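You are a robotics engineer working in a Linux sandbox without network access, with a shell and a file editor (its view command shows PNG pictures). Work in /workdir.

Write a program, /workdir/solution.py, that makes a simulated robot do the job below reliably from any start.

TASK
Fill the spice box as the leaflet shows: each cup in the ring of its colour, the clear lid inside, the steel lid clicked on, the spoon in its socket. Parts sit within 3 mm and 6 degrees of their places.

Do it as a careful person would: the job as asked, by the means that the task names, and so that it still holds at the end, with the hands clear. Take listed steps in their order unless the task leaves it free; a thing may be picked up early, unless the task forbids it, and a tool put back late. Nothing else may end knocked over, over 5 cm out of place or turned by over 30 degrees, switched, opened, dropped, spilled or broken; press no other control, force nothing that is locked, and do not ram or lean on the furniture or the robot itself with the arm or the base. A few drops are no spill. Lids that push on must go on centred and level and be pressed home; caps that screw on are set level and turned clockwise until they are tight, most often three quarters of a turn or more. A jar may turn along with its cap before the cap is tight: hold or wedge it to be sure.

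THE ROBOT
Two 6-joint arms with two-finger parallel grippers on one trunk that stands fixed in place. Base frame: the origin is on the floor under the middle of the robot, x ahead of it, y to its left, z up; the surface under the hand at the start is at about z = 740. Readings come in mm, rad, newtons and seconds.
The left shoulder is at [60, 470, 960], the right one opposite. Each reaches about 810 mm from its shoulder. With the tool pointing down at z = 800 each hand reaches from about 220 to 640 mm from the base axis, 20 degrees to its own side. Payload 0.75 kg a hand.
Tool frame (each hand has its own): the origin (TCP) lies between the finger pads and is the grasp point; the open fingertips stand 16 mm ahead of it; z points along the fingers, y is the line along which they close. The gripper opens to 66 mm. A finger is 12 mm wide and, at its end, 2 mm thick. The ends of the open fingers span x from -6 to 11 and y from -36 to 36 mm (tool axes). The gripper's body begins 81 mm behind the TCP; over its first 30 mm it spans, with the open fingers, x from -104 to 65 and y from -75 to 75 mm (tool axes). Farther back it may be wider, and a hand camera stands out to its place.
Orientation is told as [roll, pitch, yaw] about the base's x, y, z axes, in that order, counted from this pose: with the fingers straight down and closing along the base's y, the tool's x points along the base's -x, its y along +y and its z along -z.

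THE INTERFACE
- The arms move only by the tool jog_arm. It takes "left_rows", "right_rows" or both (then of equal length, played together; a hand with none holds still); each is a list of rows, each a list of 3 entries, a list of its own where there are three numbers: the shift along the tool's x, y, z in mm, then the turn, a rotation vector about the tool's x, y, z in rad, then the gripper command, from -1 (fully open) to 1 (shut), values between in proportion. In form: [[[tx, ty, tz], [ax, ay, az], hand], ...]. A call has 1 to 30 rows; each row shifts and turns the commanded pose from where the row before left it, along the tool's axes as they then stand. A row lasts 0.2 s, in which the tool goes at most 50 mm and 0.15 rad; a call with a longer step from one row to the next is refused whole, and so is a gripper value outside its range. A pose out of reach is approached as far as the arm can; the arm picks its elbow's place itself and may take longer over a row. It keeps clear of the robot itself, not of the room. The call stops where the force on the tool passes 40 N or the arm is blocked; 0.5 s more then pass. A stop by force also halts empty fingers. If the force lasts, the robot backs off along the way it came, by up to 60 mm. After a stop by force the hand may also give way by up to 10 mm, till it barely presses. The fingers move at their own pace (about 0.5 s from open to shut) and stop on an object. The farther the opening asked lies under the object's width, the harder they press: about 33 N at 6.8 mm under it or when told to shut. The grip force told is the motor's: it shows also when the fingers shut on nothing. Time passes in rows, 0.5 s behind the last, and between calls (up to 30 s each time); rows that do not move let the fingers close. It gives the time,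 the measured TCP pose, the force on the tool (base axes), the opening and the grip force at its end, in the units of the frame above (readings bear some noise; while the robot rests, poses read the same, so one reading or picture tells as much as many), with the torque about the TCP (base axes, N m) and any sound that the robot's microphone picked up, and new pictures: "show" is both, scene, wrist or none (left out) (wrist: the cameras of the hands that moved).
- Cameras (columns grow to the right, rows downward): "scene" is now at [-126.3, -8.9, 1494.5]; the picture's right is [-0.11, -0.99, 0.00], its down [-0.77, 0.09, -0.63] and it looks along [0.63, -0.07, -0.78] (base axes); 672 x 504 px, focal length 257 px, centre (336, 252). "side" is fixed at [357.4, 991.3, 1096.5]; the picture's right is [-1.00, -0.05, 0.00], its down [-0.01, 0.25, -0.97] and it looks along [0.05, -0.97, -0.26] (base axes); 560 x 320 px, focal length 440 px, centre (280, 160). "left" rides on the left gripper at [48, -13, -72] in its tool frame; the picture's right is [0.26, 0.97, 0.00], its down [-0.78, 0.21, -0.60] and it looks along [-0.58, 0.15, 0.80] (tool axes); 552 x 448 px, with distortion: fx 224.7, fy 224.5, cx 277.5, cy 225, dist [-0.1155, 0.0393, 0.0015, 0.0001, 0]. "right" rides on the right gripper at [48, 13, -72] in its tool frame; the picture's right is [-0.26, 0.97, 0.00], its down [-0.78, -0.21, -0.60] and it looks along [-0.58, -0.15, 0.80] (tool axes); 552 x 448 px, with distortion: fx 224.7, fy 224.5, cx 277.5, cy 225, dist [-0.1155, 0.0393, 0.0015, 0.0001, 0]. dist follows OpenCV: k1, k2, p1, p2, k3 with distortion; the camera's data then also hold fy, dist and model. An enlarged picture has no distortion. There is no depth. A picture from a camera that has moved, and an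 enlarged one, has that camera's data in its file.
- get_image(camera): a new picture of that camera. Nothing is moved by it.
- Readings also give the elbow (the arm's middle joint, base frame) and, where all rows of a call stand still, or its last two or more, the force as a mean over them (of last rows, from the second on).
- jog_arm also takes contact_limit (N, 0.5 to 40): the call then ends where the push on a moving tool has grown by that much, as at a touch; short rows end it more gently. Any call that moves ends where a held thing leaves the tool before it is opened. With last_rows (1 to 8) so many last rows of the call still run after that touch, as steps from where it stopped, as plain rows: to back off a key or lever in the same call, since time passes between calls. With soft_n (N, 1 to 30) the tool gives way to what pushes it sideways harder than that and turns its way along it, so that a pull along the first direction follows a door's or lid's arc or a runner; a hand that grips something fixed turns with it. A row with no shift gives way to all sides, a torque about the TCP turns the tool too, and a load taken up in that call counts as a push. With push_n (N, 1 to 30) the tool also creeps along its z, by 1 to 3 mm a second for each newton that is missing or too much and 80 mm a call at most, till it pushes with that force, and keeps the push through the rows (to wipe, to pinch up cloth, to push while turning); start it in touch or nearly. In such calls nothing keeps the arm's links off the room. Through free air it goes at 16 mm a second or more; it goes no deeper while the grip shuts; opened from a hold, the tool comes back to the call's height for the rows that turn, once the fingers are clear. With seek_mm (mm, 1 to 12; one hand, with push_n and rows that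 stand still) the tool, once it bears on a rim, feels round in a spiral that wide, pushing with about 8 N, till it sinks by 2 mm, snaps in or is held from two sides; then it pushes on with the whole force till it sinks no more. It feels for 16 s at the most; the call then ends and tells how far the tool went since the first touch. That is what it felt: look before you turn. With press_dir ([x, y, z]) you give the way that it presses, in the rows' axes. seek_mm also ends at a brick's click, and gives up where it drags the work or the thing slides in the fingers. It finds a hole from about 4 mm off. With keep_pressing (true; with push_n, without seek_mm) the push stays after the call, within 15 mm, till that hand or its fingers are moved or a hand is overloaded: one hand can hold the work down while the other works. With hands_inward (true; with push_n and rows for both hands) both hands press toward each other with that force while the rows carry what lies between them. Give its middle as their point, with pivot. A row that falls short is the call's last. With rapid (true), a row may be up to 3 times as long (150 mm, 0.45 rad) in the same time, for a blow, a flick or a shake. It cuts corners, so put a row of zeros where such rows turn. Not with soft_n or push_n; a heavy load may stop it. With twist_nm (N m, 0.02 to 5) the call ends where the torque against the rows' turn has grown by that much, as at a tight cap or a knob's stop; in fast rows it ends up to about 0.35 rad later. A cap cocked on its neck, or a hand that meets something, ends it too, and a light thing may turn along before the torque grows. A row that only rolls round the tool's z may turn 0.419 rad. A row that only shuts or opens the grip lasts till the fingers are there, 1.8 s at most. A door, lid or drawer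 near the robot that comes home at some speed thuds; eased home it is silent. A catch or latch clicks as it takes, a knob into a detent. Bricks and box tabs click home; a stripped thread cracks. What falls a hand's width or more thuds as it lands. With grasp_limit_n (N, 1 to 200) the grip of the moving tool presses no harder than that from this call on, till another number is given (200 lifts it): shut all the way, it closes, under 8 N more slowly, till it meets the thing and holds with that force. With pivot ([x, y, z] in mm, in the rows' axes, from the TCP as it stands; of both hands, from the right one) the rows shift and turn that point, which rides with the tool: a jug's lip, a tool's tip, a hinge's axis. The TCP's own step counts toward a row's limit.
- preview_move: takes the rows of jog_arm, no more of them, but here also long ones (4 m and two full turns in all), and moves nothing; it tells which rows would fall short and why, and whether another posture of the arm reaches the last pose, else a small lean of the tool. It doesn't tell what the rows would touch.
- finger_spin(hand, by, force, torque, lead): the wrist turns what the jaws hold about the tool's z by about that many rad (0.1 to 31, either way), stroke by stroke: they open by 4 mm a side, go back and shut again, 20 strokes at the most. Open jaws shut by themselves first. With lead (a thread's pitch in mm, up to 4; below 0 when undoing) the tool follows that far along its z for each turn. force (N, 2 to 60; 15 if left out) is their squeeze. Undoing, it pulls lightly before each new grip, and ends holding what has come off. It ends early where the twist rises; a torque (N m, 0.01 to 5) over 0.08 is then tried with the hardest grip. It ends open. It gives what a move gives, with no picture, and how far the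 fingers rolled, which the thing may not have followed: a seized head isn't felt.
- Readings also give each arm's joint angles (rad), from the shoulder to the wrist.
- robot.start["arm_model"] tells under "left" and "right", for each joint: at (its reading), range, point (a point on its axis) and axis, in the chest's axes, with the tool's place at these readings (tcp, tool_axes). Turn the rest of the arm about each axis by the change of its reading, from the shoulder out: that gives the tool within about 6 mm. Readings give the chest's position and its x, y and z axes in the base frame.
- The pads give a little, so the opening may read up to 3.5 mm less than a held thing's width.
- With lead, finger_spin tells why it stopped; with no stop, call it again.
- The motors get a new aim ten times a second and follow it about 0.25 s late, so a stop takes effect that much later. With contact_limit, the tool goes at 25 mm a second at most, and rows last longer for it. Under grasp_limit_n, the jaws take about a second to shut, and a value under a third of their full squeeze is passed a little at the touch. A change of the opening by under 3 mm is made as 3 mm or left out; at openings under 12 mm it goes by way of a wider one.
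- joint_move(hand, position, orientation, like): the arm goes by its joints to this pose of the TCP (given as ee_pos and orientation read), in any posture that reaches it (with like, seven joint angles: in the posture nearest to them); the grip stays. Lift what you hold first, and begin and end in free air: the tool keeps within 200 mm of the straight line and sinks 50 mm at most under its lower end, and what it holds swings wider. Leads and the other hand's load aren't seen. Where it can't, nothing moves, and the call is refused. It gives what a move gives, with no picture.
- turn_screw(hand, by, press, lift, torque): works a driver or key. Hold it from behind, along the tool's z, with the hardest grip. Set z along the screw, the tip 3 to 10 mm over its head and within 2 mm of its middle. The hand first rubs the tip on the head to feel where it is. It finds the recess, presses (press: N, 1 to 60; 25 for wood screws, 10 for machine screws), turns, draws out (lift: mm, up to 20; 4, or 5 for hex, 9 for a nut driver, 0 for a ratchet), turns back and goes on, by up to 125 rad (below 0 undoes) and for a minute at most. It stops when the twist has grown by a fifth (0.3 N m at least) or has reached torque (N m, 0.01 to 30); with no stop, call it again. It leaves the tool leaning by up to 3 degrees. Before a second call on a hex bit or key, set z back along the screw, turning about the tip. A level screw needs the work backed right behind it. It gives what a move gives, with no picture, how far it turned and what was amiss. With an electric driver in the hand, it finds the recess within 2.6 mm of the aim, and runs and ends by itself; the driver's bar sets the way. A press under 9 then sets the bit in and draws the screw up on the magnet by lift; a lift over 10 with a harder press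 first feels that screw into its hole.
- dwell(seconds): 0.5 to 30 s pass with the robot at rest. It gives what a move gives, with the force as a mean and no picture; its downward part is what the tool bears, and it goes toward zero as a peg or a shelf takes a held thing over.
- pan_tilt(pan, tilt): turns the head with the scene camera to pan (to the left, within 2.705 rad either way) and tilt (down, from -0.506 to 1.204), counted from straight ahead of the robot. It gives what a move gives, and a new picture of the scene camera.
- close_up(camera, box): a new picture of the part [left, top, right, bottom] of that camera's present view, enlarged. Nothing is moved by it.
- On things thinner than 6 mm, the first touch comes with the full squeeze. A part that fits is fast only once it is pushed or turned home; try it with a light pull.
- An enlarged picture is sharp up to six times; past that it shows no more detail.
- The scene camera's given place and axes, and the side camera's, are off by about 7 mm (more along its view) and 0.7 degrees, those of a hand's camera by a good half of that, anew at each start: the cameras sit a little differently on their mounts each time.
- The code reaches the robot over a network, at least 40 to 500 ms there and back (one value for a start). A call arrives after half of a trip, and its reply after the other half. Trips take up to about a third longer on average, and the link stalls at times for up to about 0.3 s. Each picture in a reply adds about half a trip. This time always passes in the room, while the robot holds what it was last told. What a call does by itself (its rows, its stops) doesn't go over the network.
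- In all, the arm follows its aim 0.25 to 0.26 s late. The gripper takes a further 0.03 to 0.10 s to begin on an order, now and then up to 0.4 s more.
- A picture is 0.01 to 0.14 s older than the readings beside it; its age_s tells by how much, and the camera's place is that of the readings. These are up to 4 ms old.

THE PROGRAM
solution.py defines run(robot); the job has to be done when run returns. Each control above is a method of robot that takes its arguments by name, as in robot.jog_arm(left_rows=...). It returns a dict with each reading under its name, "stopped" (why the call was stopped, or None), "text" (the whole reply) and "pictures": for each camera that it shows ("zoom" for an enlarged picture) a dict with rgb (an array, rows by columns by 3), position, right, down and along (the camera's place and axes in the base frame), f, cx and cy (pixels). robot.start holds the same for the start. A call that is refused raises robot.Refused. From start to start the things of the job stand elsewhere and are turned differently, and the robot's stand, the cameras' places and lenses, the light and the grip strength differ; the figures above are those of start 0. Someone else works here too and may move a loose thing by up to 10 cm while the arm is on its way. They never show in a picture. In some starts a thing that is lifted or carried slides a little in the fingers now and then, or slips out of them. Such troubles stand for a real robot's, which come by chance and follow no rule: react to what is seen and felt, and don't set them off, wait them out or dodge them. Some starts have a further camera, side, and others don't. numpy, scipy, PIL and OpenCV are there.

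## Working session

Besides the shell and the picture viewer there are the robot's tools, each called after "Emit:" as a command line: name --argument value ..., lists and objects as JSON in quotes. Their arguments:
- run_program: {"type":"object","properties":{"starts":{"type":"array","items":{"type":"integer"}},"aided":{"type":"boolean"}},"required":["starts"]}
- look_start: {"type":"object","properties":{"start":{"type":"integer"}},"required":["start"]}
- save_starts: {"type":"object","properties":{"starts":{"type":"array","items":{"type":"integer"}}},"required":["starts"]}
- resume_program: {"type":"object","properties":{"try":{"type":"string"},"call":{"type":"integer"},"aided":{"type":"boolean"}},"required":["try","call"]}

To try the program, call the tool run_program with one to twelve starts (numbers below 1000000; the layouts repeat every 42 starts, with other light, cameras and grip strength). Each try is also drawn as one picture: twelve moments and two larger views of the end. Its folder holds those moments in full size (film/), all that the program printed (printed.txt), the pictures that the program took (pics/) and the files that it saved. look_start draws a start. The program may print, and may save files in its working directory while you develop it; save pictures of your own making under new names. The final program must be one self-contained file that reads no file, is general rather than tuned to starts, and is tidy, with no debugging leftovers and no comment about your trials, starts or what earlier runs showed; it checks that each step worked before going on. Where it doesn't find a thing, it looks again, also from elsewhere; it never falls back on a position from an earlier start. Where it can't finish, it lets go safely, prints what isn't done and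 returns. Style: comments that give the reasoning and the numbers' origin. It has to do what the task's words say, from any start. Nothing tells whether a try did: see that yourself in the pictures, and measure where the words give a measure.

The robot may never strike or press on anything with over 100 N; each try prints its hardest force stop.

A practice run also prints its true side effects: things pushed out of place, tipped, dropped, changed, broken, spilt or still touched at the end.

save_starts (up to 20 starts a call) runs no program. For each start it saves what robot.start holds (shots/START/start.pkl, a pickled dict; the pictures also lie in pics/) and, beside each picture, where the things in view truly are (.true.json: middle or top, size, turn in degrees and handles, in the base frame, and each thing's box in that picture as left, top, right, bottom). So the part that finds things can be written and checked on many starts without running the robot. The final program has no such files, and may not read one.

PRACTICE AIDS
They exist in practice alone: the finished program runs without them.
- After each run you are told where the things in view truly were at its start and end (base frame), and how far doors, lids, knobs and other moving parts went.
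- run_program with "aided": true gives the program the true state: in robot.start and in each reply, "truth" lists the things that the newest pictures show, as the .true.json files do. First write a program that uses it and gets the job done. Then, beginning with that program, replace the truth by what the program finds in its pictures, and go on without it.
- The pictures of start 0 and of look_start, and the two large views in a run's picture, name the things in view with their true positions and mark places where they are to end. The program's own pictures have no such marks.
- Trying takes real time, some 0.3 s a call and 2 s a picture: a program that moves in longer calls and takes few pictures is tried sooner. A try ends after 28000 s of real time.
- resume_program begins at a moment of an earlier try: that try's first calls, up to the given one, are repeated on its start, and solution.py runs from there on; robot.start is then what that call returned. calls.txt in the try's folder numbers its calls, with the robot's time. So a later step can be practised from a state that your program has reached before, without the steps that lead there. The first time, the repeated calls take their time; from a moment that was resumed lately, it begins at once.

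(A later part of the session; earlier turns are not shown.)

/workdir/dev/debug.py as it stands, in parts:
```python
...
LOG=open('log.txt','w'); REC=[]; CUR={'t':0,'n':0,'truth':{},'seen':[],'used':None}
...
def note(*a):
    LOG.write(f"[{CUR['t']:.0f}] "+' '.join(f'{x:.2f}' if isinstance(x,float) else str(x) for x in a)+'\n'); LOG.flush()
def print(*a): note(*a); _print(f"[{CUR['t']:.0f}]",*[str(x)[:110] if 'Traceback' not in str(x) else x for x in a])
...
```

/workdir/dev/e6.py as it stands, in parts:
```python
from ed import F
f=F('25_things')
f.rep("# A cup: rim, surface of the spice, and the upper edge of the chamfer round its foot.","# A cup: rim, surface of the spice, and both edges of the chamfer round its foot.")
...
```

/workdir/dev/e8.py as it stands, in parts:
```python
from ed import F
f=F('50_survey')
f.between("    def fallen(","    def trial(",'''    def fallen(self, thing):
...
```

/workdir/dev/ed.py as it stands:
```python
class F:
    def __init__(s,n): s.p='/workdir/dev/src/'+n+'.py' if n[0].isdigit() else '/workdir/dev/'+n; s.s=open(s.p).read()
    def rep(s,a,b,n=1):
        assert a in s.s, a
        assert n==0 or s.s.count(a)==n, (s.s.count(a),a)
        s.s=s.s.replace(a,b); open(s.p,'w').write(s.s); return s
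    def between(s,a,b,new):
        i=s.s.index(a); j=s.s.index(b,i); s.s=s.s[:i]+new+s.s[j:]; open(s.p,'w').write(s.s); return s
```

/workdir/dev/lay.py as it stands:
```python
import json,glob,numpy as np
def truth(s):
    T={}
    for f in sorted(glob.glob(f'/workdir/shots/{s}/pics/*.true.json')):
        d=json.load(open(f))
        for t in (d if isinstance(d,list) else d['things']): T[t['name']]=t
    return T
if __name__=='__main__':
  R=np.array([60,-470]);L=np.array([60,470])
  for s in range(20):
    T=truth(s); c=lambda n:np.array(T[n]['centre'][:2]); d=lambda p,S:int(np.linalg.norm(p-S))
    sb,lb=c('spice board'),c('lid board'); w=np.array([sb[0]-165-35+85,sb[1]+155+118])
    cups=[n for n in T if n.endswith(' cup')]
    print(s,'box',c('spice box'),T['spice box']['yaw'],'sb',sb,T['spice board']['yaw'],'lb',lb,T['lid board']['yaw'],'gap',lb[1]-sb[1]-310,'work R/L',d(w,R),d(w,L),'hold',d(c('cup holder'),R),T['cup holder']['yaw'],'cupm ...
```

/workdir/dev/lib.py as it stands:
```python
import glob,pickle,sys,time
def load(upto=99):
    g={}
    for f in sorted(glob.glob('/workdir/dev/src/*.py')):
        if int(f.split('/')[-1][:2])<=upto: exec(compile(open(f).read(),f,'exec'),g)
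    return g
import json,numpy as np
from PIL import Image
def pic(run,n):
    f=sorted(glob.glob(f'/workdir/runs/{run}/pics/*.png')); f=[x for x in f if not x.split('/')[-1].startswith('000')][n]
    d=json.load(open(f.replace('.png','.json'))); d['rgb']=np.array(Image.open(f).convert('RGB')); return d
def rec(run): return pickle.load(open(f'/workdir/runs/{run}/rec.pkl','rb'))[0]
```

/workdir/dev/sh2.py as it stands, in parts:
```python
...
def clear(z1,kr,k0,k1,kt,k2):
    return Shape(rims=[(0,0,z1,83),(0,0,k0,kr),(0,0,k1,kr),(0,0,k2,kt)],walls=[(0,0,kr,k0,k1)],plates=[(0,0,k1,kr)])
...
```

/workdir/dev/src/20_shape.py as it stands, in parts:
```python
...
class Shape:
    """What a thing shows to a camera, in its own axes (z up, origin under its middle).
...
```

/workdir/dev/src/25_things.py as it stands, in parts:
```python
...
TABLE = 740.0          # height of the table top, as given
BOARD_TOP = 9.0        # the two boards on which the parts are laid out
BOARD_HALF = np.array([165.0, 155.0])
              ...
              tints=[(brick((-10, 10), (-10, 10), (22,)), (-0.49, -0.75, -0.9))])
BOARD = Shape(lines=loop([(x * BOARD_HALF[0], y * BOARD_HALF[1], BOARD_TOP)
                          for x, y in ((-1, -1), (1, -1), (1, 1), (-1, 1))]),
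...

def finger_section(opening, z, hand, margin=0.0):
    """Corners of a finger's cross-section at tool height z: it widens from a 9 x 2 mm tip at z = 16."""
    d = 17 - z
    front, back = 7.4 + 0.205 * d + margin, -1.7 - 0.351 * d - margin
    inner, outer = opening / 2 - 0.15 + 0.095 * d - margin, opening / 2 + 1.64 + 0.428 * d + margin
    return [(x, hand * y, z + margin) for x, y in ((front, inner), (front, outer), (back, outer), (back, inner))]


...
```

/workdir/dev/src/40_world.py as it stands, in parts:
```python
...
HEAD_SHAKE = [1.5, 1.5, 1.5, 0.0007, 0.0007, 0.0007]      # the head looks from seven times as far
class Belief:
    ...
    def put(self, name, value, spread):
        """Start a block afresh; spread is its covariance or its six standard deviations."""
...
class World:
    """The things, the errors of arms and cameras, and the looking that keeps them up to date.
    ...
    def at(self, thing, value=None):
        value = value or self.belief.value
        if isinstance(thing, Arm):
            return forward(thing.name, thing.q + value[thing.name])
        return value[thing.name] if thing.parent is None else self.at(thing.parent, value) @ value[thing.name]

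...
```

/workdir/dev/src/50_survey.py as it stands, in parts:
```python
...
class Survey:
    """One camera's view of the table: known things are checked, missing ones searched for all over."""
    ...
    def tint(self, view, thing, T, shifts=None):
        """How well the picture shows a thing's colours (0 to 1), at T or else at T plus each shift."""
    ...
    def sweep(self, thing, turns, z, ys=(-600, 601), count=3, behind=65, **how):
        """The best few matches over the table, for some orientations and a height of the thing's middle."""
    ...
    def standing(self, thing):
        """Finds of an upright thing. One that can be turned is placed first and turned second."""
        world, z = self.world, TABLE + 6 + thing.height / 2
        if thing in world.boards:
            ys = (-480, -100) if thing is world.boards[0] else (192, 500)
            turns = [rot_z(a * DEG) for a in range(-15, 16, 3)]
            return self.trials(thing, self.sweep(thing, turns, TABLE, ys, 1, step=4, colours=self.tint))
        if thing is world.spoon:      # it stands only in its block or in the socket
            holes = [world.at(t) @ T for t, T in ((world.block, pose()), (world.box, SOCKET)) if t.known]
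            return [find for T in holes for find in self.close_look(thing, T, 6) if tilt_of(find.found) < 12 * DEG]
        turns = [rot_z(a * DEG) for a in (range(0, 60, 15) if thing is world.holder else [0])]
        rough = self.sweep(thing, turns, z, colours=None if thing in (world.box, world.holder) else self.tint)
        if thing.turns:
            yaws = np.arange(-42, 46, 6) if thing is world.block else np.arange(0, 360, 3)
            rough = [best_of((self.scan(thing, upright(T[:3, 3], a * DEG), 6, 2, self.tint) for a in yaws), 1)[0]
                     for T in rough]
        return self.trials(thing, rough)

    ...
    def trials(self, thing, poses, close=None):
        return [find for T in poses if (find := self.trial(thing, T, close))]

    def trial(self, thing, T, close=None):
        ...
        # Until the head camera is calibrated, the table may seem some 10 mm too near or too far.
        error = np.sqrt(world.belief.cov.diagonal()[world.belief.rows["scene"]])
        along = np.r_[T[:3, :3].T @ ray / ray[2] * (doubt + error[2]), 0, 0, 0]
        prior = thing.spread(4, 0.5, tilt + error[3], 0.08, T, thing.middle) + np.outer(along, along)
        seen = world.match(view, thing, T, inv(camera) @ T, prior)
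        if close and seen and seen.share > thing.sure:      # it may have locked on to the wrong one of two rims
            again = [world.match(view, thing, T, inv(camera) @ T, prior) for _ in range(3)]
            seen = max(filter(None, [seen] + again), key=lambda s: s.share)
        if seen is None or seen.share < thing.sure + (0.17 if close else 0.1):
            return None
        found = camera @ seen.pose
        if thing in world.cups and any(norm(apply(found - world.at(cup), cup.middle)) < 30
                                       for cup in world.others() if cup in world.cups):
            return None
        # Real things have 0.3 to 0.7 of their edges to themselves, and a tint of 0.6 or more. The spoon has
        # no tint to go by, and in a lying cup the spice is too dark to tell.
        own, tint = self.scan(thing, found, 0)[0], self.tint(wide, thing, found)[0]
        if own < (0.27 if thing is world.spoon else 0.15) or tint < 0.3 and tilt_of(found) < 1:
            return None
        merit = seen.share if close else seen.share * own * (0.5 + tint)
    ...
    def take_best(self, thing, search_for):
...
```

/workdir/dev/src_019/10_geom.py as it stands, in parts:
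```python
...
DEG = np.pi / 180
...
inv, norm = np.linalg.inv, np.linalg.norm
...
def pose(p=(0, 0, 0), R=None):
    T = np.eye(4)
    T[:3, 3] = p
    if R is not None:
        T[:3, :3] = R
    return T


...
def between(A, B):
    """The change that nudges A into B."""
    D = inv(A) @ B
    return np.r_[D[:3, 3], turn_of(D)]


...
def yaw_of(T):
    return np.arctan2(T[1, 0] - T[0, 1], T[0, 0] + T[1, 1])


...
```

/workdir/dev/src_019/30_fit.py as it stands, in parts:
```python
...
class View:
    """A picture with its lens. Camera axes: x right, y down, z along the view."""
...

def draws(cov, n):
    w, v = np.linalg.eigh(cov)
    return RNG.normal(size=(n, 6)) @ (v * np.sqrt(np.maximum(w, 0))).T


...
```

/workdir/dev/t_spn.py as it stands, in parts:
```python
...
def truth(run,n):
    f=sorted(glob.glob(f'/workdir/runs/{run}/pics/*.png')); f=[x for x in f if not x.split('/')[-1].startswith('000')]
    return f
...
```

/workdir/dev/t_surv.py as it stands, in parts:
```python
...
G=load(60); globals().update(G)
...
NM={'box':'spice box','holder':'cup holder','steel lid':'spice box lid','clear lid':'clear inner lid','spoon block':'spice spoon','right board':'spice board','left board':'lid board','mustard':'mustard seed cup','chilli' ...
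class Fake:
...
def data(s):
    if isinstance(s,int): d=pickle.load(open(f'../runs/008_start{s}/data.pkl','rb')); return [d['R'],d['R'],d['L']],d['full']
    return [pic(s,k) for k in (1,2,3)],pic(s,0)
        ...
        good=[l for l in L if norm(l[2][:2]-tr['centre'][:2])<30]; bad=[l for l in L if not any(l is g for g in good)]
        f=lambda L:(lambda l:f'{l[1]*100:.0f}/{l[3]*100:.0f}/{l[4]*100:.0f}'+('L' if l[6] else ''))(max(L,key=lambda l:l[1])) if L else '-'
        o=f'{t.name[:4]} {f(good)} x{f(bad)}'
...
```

View /workdir/dev/m.png

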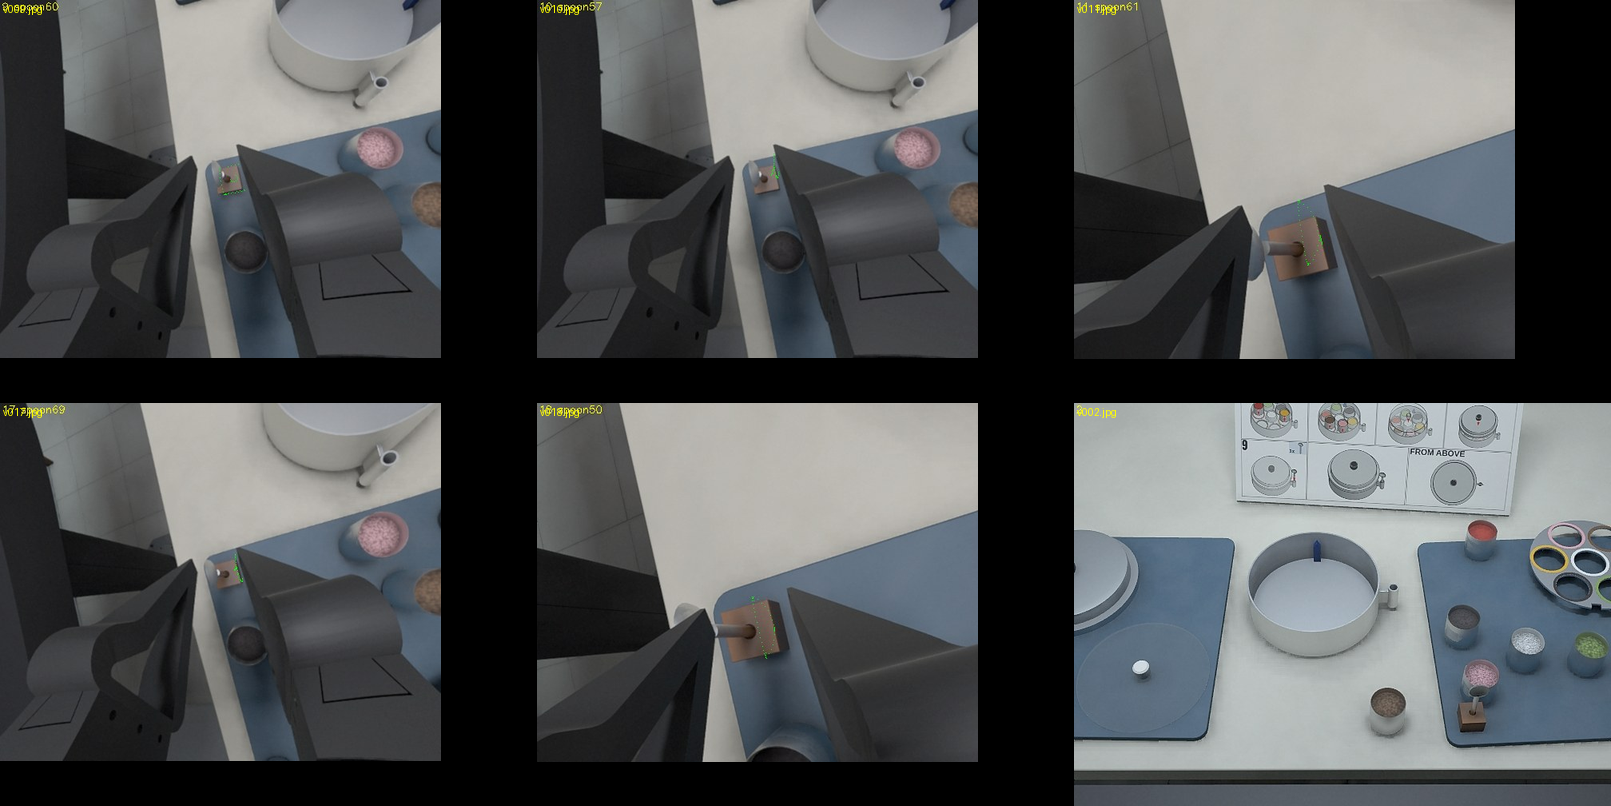

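```bash
cd /workdir/runs; head -16 021_start16/log.txt | cut -c1-420 | grep -v "unseen\|case"; tail -3 021_start16/log.txt; cd ../dev; cat > t_board.py <<'E'
from t_surv import *
np.set_printoptions(precision=1,suppress=True,linewidth=180)
for s in sys.argv[1:]:
    T=lay.truth(int(s.split('start')[1])%42)
    tiles,full=data(s); w=World(Fake(tiles,full)); wide=View(full); w.belief.put('shake',pose(),HEAD_SHAKE); sv=Survey(w,wide); out=[]
    for b in w.boards:
        sv.take_best(b,sv.standing); tr=T[NM[b.name]]; r=ST['r'][1]
        out.append(f"{b.known} {r.share:.2f} e{w.at(b)[:2,3]-tr['centre'][:2] if b.known else ''} y{yaw_of(w.at(b))/DEG-tr['yaw']-90 if b.known else 0:.1f}")
    print(s,*out,between(pose(),w.belief.value['scene'])/[1,1,1,DEG,DEG,DEG],flush=True)
E
python3 t_board.py 021_start10 021_start16 016_start52 021_start0
```

```text
[4]   find chilli loose 0.84 0.84 [ 661.5 -141.6  771. ] 0.35
[4]   find chilli loose 0.84 0.84 [ 661.3 -141.6  771.1] 0.36
[4]   find chilli loose 0.59 0.59 [ 658.8 -141.1  776.3] 90.20
[4]   find chilli loose 0.85 0.85 [ 661.9 -141.7  770.5] 0.33
[4]   find chilli loose 0.84 0.84 [ 660.8 -141.5  771.5] 0.42
[4]   find chilli loose 0.84 0.84 [ 660.5 -141.5  771.8] 0.42
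[4]   find chilli loose 0.84 0.84 [ 661.6 -141.7  770.8] 0.34
[4]   find chilli loose 0.84 0.84 [ 661.1 -141.6  771.2] 0.39
[4] survey right board:[ 501 -262  740]y0 left board:[557 308 740]y-6 box:[592  33 740]y0 holder:[ 640 -367  748]y176t5 steel lid:[635 362 749] clear lid:[475 253 749] spoon block:[ 413 -139  749]y0 salt:[ 498 -218  749] fennel:[ 488 -295  749] mustard:[ 419 -215  749] chilli:[ 663 -142  749] turmeric:[ 415 -401  749] rock salt:[ 564 -142  749] cumin:[ 595 -202  749] spoon:[ 413 -139  749]y0
[4] plan spoon 20.26 right 44.00
[4] > pick spoon call 7
[4] > calibrate right call 7
[45] v6 r holder  True 0.80  130 [ 0.8 -9.5  6.2 -1.  -1.9 -1.9] T[ 638 -370  756]e[-3  2  2]y0@176t5/5
[45] v6 r right board  True 0.65  139 [ 8.6 -1.2 -1.1  0.4 -0.5 -0.4] T[ 545 -264  755]e[-50  -3   0]y-0@0
[253] right offsets [-1.7 -1.5  1.7  1.9  0.9 -3.5] mount [ 4.  -3.3 -3.8]
[253] left offsets [0. 0. 0. 0. 0. 0.] mount [ 0. -0.  0.]
[253] real s 556.44
021_start10 True 0.74 e[-28.6 -47.5] y-0.1 False 0.37 e y0.0 [-3.  14.1 33.3  0.8  3.3 -2.9]
021_start16 True 0.65 e[-36.6   1.8] y0.3 True 0.80 e[ 5.7 -0.8] y-0.0 [ 0.1  1.9  6.3 -0.  -0.1  0.1]
016_start52 True 0.84 e[-0.3 -2.2] y-0.5 True 0.83 e[ 2.6 -0.5] y-0.1 [-0.8 -1.6 -6.8  0.2  0.8 -0.7]
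021_start0 False 0.65 e y0.0 True 0.84 e[ 9.5 -2.2] y-0.3 [-0.2  3.5 10.1 -0.1 -0.   0. ]
```

```bash
cd /workdir/dev; python3 - <<'E'
import lay
print({tuple(lay.truth(s)[n]['size']) for s in range(20) for n in ('spice board','lid board')})
E
export OMP_NUM_THREADS=1 OPENBLAS_NUM_THREADS=1; cd ../runs; L=$(ls -d 016* 019* 020* 021* 015* 018_start43 018_start49); cd ../dev; python3 t_board.py $(echo $L | tr ' ' '\n' | awk 'NR%2') > a.txt 2>&1 & python3 t_board.py $(echo $L | tr ' ' '\n' | awk 'NR%2==0') > b.txt 2>&1; wait; cat a.txt b.txt | sort | cut -c1-100 | sed 's/_start/ /' | awk '{print}' | sed 's/  */ /g' | cut -d'[' -f1-3
```

```text
{(310.0, 330.0, 31.0), (310.0, 330.0, 9.0)}
015 0 True 0.79 e[-3.3 -0.3] y-0.5 True 0.84 e[ 4.8 -2. ] y-0.4 
015 12 True 0.81 e[-0.3 -2.8] y-0.2 True 0.82 e[ 1.1 -6.4] y0.5 
015 13 True 0.71 e[-47. 3.] y0.2 True 0.83 e[7.5 2.1] y0.0 
015 16 True 0.65 e[-38.3 1.1] y0.4 True 0.80 e[ 4.2 -1.2] y-0.0 
015 2 True 0.86 e[1.6 4.9] y0.1 True 0.83 e[-0.6 2.6] y-0.1 
015 4 True 0.85 e[1.7 7.5] y0.5 True 0.82 e[-3. 8.] y0.2 
015 5 True 0.82 e[-1.6 -3.6] y0.0 True 0.84 e[-2. -2.7] y-0.3 
015 9 True 0.84 e[-19.8 -8.7] y-0.1 True 0.85 e[-12.6 -5.8] y-0.6 
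016 42 True 0.79 e[-10.8 -7.5] y-1.3 True 0.81 e[ -1.5 -10. ] y-1.3 
016 45 True 0.80 e[-1.4 3.7] y-0.1 True 0.84 e[-1.9 6.8] y-0.0 
016 46 True 0.72 e[-54.7 -0.1] y0.3 True 0.84 e[-7.3 1.1] y-0.0 
016 47 True 0.80 e[3.5 7.5] y0.6 True 0.82 e[-3.1 9.6] y0.3 
016 50 True 0.81 e[-4.7 2.9] y0.4 True 0.83 e[-8.5 -0. ] y0.7 
016 51 True 0.85 e[6. 9.6] y0.4 True 0.83 e[1.4 6.4] y0.3 
016 52 True 0.83 e[-0.5 -2.1] y-0.5 True 0.83 e[ 2.4 -0.5] y-0.1 
016 53 True 0.82 e[-2.3 3.6] y-0.4 True 0.83 e[1. 3.8] y-0.6 
016 56 True 0.82 e[-14. -4.3] y0.1 True 0.85 e[-7.5 -0.9] y0.1 
016 59 True 0.83 e[-1. -1.4] y-0.3 True 0.82 e[ 3.9 -2.2] y-0.7 
016 60 True 0.83 e[1.7 9.5] y0.4 True 0.83 e[ 1.2 12.2] y0.4 
016 61 True 0.81 e[-0.5 -0.9] y-0.3 True 0.83 e[-0.9 -3.2] y-0.1 
018 43 True 0.83 e[-15.3 -1.3] y-0.6 True 0.86 e[-1.7 0.4] y-0.8 
018 49 True 0.66 e[-30.7 8.1] y0.8 True 0.82 e[9.3 3.4] y1.0 
019 1 True 0.82 e[-1.8 -0.7] y-1.3 True 0.84 e[10.1 -1.7] y-1.2 
019 101 True 0.84 e[1.6 2.1] y-0.1 True 0.82 e[4.7 2.1] y-0.6 
019 15 True 0.83 e[-10.9 -6.4] y-0.2 True 0.83 e[-0.7 -8.2] y-0.6 
019 48 True 0.70 e[-41.5 -2.9] y0.1 True 0.82 e[ 6.2 -6.7] y0.4 
019 57 True 0.83 e[-2.5 -5.5] y-1.2 True 0.83 e[ 8.5 -8.2] y-1.3 
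019 6 True 0.82 e[-7. 8.] y0.7 True 0.85 e[-13.4 10.4] y0.8 
019 7 True 0.78 e[ 3.2 12.9] y0.1 True 0.85 e[ 0.2 13.4] y0.3 
019 84 True 0.79 e[-16.3 -3.4] y-0.9 True 0.83 e[-3.4 -0.8] y-0.8 
019 92 True 0.80 e[-4.3 1.5] y-0.5 True 0.83 e[ 1.2 -1.1] y-0.2 
019 94 True 0.85 e[-9.1 -8.9] y-0.8 True 0.86 e[-3.6 -5.3] y-0.4 
020 0 True 0.66 e[-38.8 -28.3] y-1.5 False 0.56 e y0.0 [-1. 15.9 40.6 0.4 1.9 -1.6]
020 11 True 0.83 e[-8. 4.7] y0.0 True 0.85 e[-1.4 6.1] y-0.5 
020 13 True 0.70 e[-47.3 2. ] y0.2 True 0.83 e[6.9 2.1] y0.0 
020 17 True 0.85 e[-3.8 -3.4] y-0.5 True 0.83 e[ 3.7 -3.6] y-1.0 
020 3 True 0.81 e[-4. 2.] y0.0 True 0.85 e[-5.1 4.4] y0.1 
020 5 True 0.82 e[-1.5 -3.6] y0.0 True 0.83 e[-2.1 -2.7] y-0.3 
020 8 True 0.82 e[ 4.2 -2.3] y0.3 True 0.83 e[ 0.8 -3.8] y0.6 
020 9 True 0.86 e[-10.9 -3. ] y-0.3 True 0.86 e[-8.1 -3.4] y-0.6 
021 0 True 0.65 e[-28.8 -21.8] y-1.9 False 0.64 e y0.0 [-0.6 16.3 40. 1.2 1.3 -1.1]
021 10 True 0.74 e[-28.5 -47.3] y-0.1 False 0.37 e y0.0 [-3. 14. 33.1 0.8 3.3 -2.9]
021 11 True 0.83 e[3.7 7.6] y-0.2 True 0.85 e[4.8 7.2] y-0.5 
021 13 True 0.71 e[-47.2 2.3] y0.2 True 0.82 e[7. 2.2] y0.0 
021 16 False 0.65 e y0.0 True 0.81 e[0.8 3.2] y-0.2 [ 0.2 -1.8 -3.2 -0.5 -0.1 0.1]
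021 3 True 0.79 e[-13. 3.5] y0.2 True 0.84 e[-7.7 4.8] y0.1 
021 5 True 0.82 e[-1. -4.] y0.0 True 0.83 e[-1.6 -2.8] y-0.3 
021 8 True 0.81 e[ 4.4 -3. ] y0.3 True 0.83 e[ 0.9 -4.3] y0.6 
```

```bash
cd /workdir/dev; python3 - <<'E'
from ed import F
f=F('25_things')
f.between("BOARD = Shape(","def finger_section",'''

def board_outline(beyond, z):
    """The straight parts of a board's four sides, moved outward by `beyond`; its corners are rounded."""
    x, y = BOARD_HALF
    return np.array([[(s * (x + beyond), t * (y - 14), z) for t in (-1, 1)] for s in (-1, 1)]
                    + [[(t * (x - 14), s * (y + beyond), z) for t in (-1, 1)] for s in (-1, 1)])


# A board is told from the table's own edge by being blue just inside its outline and bare just outside.
BOARD = Shape(lines=[*board_outline(0, BOARD_TOP), *board_outline(0, 0)],
              blocks=[board_outline(-0.2, z).reshape(-1, 3)[k] for z in (0, BOARD_TOP - 0.1) for k in range(8)][:0],
              tints=[(np.linspace(*board_outline(beyond, z).swapaxes(0, 1), 6).reshape(-1, 3), colour)
                     for beyond, z, colour in ((-9, BOARD_TOP, (-0.92, -0.68, -0.46)), (16, 0, (0, 0, 0)))])


''')
f.rep("blocks=[board_outline(-0.2, z).reshape(-1, 3)[k] for z in (0, BOARD_TOP - 0.1) for k in range(8)][:0],","blocks=[np.vstack([*board_outline(-0.2, 0), *board_outline(-0.2, BOARD_TOP - 0.1)])],")
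f=F('50_survey')
f.rep('''            return self.trials(thing, self.sweep(thing, turns, TABLE, ys, 1, step=4, colours=self.tint))''',
'''            rough = self.sweep(thing, turns, TABLE, ys, 3, step=4, colours=lambda *where: 4 * self.tint(*where) ** 4)
            return self.trials(thing, rough)''')
f.rep('''        if seen is None or seen.share < thing.sure + (0.17 if close else 0.1):
            return None
''','''        if seen is None or seen.share < thing.sure + (0.17 if close else 0.1):
            return None
        note("  trial", thing.name, seen.share, surprise(between(inv(camera) @ T, seen.pose), prior))
''')
f=F('30_fit')
f.rep('''def draws(cov, n):''','''def surprise(change, cov):
    """How many standard deviations a change amounts to."""
    return np.sqrt(change @ inv(cov) @ change)


def draws(cov, n):''')
E
cat > t_board.py <<'E'
from t_surv import *
np.set_printoptions(precision=0,suppress=True,linewidth=180)
N=[]; G['note']=lambda *a:N.append(a)
for s in sys.argv[1:]:
    T=lay.truth(int(s.split('start')[1])%42)
    tiles,full=data(s); w=World(Fake(tiles,full)); wide=View(full); w.belief.put('shake',pose(),HEAD_SHAKE); sv=Survey(w,wide); out=[]
    for b in w.boards:
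        LOG.clear(); N.clear(); sv.take_best(b,sv.standing); tr=T[NM[b.name]]
        e=(w.at(b)[:2,3]-tr['centre'][:2]).round().astype(int) if b.known else 'NONE'
        out.append(f"{e} "+' '.join(f'{l[1]*100:.0f}/{l[3]*100:.0f}/{l[4]*100:.0f}' for l in LOG)+' s'+','.join(f'{n[3]:.1f}' for n in N))
    print(s.replace('_start',' '),' | '.join(out),flush=True)
E
cat > par.sh <<'E'
# usage: par.sh script args...   (two processes)
export OMP_NUM_THREADS=1 OPENBLAS_NUM_THREADS=1; s=$1; shift
python3 $s $(echo $@ | tr ' ' '\n' | awk 'NR%2') > a.txt 2>&1 & python3 $s $(echo $@ | tr ' ' '\n' | awk 'NR%2==0') > b.txt 2>&1; wait
E
cd ../runs; L=$(ls -d 016* 019* 020* 021_start0 021_start1* 015* 018_start43 018_start49); cd ../dev; echo $L > runs.txt; sh par.sh t_board.py $L; cat a.txt b.txt | sort | sed 's/  */ /g'
```

```text
015 0 [ 6 -1] 78/84/62 47/56/22 41/63/18 s1.3 | [ 9 -2] 79/88/78 41/66/34 47/48/37 s1.1
015 12 [-1 -6] 75/74/62 48/57/24 56/42/40 s0.5 | [ 0 -3] 80/87/67 43/61/24 31/56/19 s0.5
015 13 [4 5] 82/78/62 38/55/16 45/55/22 s2.0 | [5 6] 78/87/70 46/63/25 33/51/21 s0.5
015 16 [4 1] 82/77/66 46/61/25 65/39/36 s1.2 | [1 4] 85/88/65 46/62/23 38/61/16 s0.6
015 2 [1 1] 86/82/69 71/65/30 42/62/25 s0.6,4.3 | [-2 2] 78/88/70 40/59/25 42/56/16 s0.6
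015 4 [2 8] 83/83/70 61/48/44 43/61/19 s0.5 | [-3 8] 83/88/69 44/66/18 44/54/26 s0.6
015 5 [-2 -3] 81/78/64 52/58/24 64/46/44 s1.1 | [-2 -2] 87/84/66 44/55/24 37/56/18 s0.9
015 9 [ -9 -10] 87/80/69 51/54/28 62/45/37 s1.0 | [-8 -7] 87/88/71 45/59/26 55/46/38 s1.2
016 42 [-2 -9] 78/85/61 41/63/16 44/56/28 s0.7 | [ 9 -10] 77/88/77 39/65/38 45/47/40 s1.2
016 45 [0 4] 82/72/62 50/57/28 s0.4 | [-1 7] 87/88/70 47/63/25 36/61/14 s0.5
016 46 [-3 1] 85/84/68 53/57/33 62/48/40 s1.6 | [-7 1] 85/88/69 45/65/18 44/55/25 s0.9
016 47 [4 9] 78/79/67 51/60/33 43/58/27 s1.4 | [-2 10] 84/83/67 43/55/19 32/56/19 s0.8
016 50 [-6 -1] 79/73/61 39/52/22 36/52/18 s0.6 | [-10 2] 79/89/78 44/65/46 45/48/40 s0.2
016 51 [6 6] 79/80/66 52/52/24 s1.5 | [ 0 10] 83/88/71 43/58/28 40/63/17 s0.7
016 52 [ 0 -1] 87/82/68 50/55/24 46/52/27 s2.2 | [3 0] 86/88/70 51/63/18 41/59/18 s1.0
016 53 [-3 1] 82/88/69 55/60/37 39/57/16 s0.7 | [0 2] 87/89/70 45/64/21 68/44/44 s0.4,2.6
016 56 [-3 -5] 86/76/67 54/59/29 65/50/47 s0.7,4.3 | [-2 -2] 86/89/71 49/65/22 36/63/15 s0.3
016 59 [-1 -1] 81/72/67 48/57/26 33/57/15 s0.6 | [ 4 -2] 84/82/65 45/61/19 43/56/19 s1.1
016 60 [ 3 10] 85/79/63 55/56/24 44/56/23 s1.3 | [ 3 12] 86/86/70 47/64/19 37/52/13 s0.5
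016 61 [-2 -6] 80/77/57 41/51/19 s1.3 | [-3 -2] 76/88/70 39/64/23 44/48/23 s0.4
018 43 [-5 -2] 84/71/63 51/55/28 42/55/17 s1.0 | [3 0] 90/88/69 47/65/21 46/57/19 s0.3
018 49 [16 7] 74/76/59 37/57/17 42/50/17 s1.3 | [6 8] 80/86/67 40/55/26 44/58/24 s0.8
019 1 [-3 -5] 83/70/65 49/57/29 43/54/20 s1.2 | [ 9 -4] 88/88/69 46/65/21 40/59/21 s0.6
019 101 [2 2] 83/73/70 50/57/25 51/55/25 s1.1 | [5 3] 85/83/65 45/64/19 44/56/14 s1.0
019 15 [-1 -8] 79/79/66 48/56/18 61/49/39 s1.6 | [ 3 -6] 76/89/69 44/65/20 34/59/15 s0.5
019 48 [ 7 -9] 77/80/65 47/64/28 48/55/28 s1.3 | [ 4 -5] 79/89/71 45/65/28 38/60/14 s0.7
019 57 [ -2 -10] 75/79/65 40/61/21 34/56/13 s1.5 | [ 7 -6] 75/88/69 39/65/21 32/58/13 s1.1
019 6 [-5 8] 82/81/67 53/61/28 64/49/41 s0.5 | [-12 10] 86/88/69 47/65/26 53/48/27 s0.2
019 7 [ 4 13] 80/76/57 44/53/20 39/44/21 s0.8 | [ 1 14] 87/87/70 44/59/20 34/57/17 s1.1
019 84 [-7 -3] 83/85/61 46/54/18 45/63/20 s1.4 | [ 0 -3] 82/89/76 40/64/35 37/51/24 s0.8
019 92 [-5 -1] 75/73/62 42/53/22 32/43/14 s1.0 | [0 1] 76/88/71 44/65/31 29/57/14 s0.4
019 94 [-8 -8] 86/81/70 51/60/20 49/50/20 s0.6 | [-2 -5] 89/88/70 44/65/17 38/60/18 s0.5
020 0 [ 6 -2] 77/85/62 46/56/26 41/62/17 s1.2 | [ 9 -2] 79/88/78 43/65/37 43/53/33 s0.9
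020 11 [3 4] 82/87/67 50/63/17 55/59/34 s0.8 | [4 5] 88/88/69 43/59/25 62/49/45 s0.5
020 13 [5 5] 82/77/61 38/55/16 37/42/16 s2.0 | [5 6] 77/87/70 39/59/16 34/51/22 s0.6
020 17 [-4 -4] 84/72/68 36/57/22 50/58/28 s1.1 | [ 4 -3] 86/83/65 38/60/17 44/60/20 s0.9
020 3 [-2 2] 82/70/63 48/58/20 36/54/16 s1.5 | [-4 4] 85/88/71 48/64/28 49/56/27 s0.6
020 5 [-2 -3] 81/78/65 52/58/27 64/46/43 s1.1 | [-2 -2] 87/84/66 44/60/15 47/56/16 s0.9
020 8 [ 3 -6] 81/73/62 39/53/14 40/46/18 s1.4 | [-1 -2] 81/89/79 45/66/44 51/48/39 s0.6
020 9 [-11 -7] 85/81/67 61/46/35 51/54/27 s0.9 | [-9 -6] 86/88/70 44/58/27 s0.5
021 0 [ 6 -1] 78/84/62 47/56/26 42/63/16 s1.2 | [ 9 -2] 80/88/79 43/64/35 48/48/39 s1.1
021 10 [ 7 -4] 87/82/68 51/58/20 61/48/17 s2.7 | [ 5 -1] 87/88/67 44/65/17 60/45/39 s0.4
021 11 [3 4] 83/87/67 49/62/17 55/59/35 s0.8 | [4 5] 88/88/70 43/59/24 63/49/46 s0.5
021 13 [4 5] 81/78/61 34/54/17 47/59/23 s2.1 | [5 6] 78/87/70 45/63/24 34/59/13 s0.4
021 16 [4 1] 82/77/66 46/61/25 64/42/38 s1.2 | [1 4] 85/88/65 47/63/22 38/61/16 s0.6
```

```bash
cd /workdir/dev; ls; wc -l src/*; ls ../runs | tail -30
```

```text
a.txt
a1.pkl
a1.py
a2.py
a3.py
a4.py
a5.py
a6.py
a7.py
b.txt
base0.py
batch.py
build.sh
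cl.py
ctl0.py
debug.py
e1.py
e2.py
e3.py
e4.py
e5.py
e6.py
e7.py
e8.py
ed.py
f15.png
f6.png
good016.py
good019.py
kin0.py
lay.py
lib.py
m.png
mkdrop.py
mont.py
n1.py
n2.py
n3.py
n4.py
n5.py
n6.py
n7.py
par.sh
rp.py
runs.txt
scn.py
sh1.py
sh2.py
sh3.py
sh4.py
sh5.py
sl.py
sp_m.py
src
src_019
t_board.py
t_fall.py
t_hand.py
t_head.py
t_head2.py
t_home.py
t_plan.py
t_scan.py
t_side.py
t_side2.py
t_sp1.py
t_sp2.py
t_spn.py
t_surv.py
t_tint.py
vis0.py
x_drop.py
x_fall.py
x_shots.py
x_spoon.py
   140 src/10_geom.py
    78 src/20_shape.py
   103 src/25_things.py
   178 src/30_fit.py
   274 src/40_world.py
   242 src/50_survey.py
   151 src/60_arm.py
   278 src/70_plan.py
   478 src/80_job.py
  1922 total
018_start49
018_start57
018_start6
018_start7
019_start1
019_start101
019_start15
019_start48
019_start57
019_start6
019_start7
019_start84
019_start92
019_start94
020_start0
020_start11
020_start13
020_start17
020_start3
020_start5
020_start8
020_start9
021_start0
021_start10
021_start11
021_start13
021_start16
021_start3
021_start5
021_start8
```

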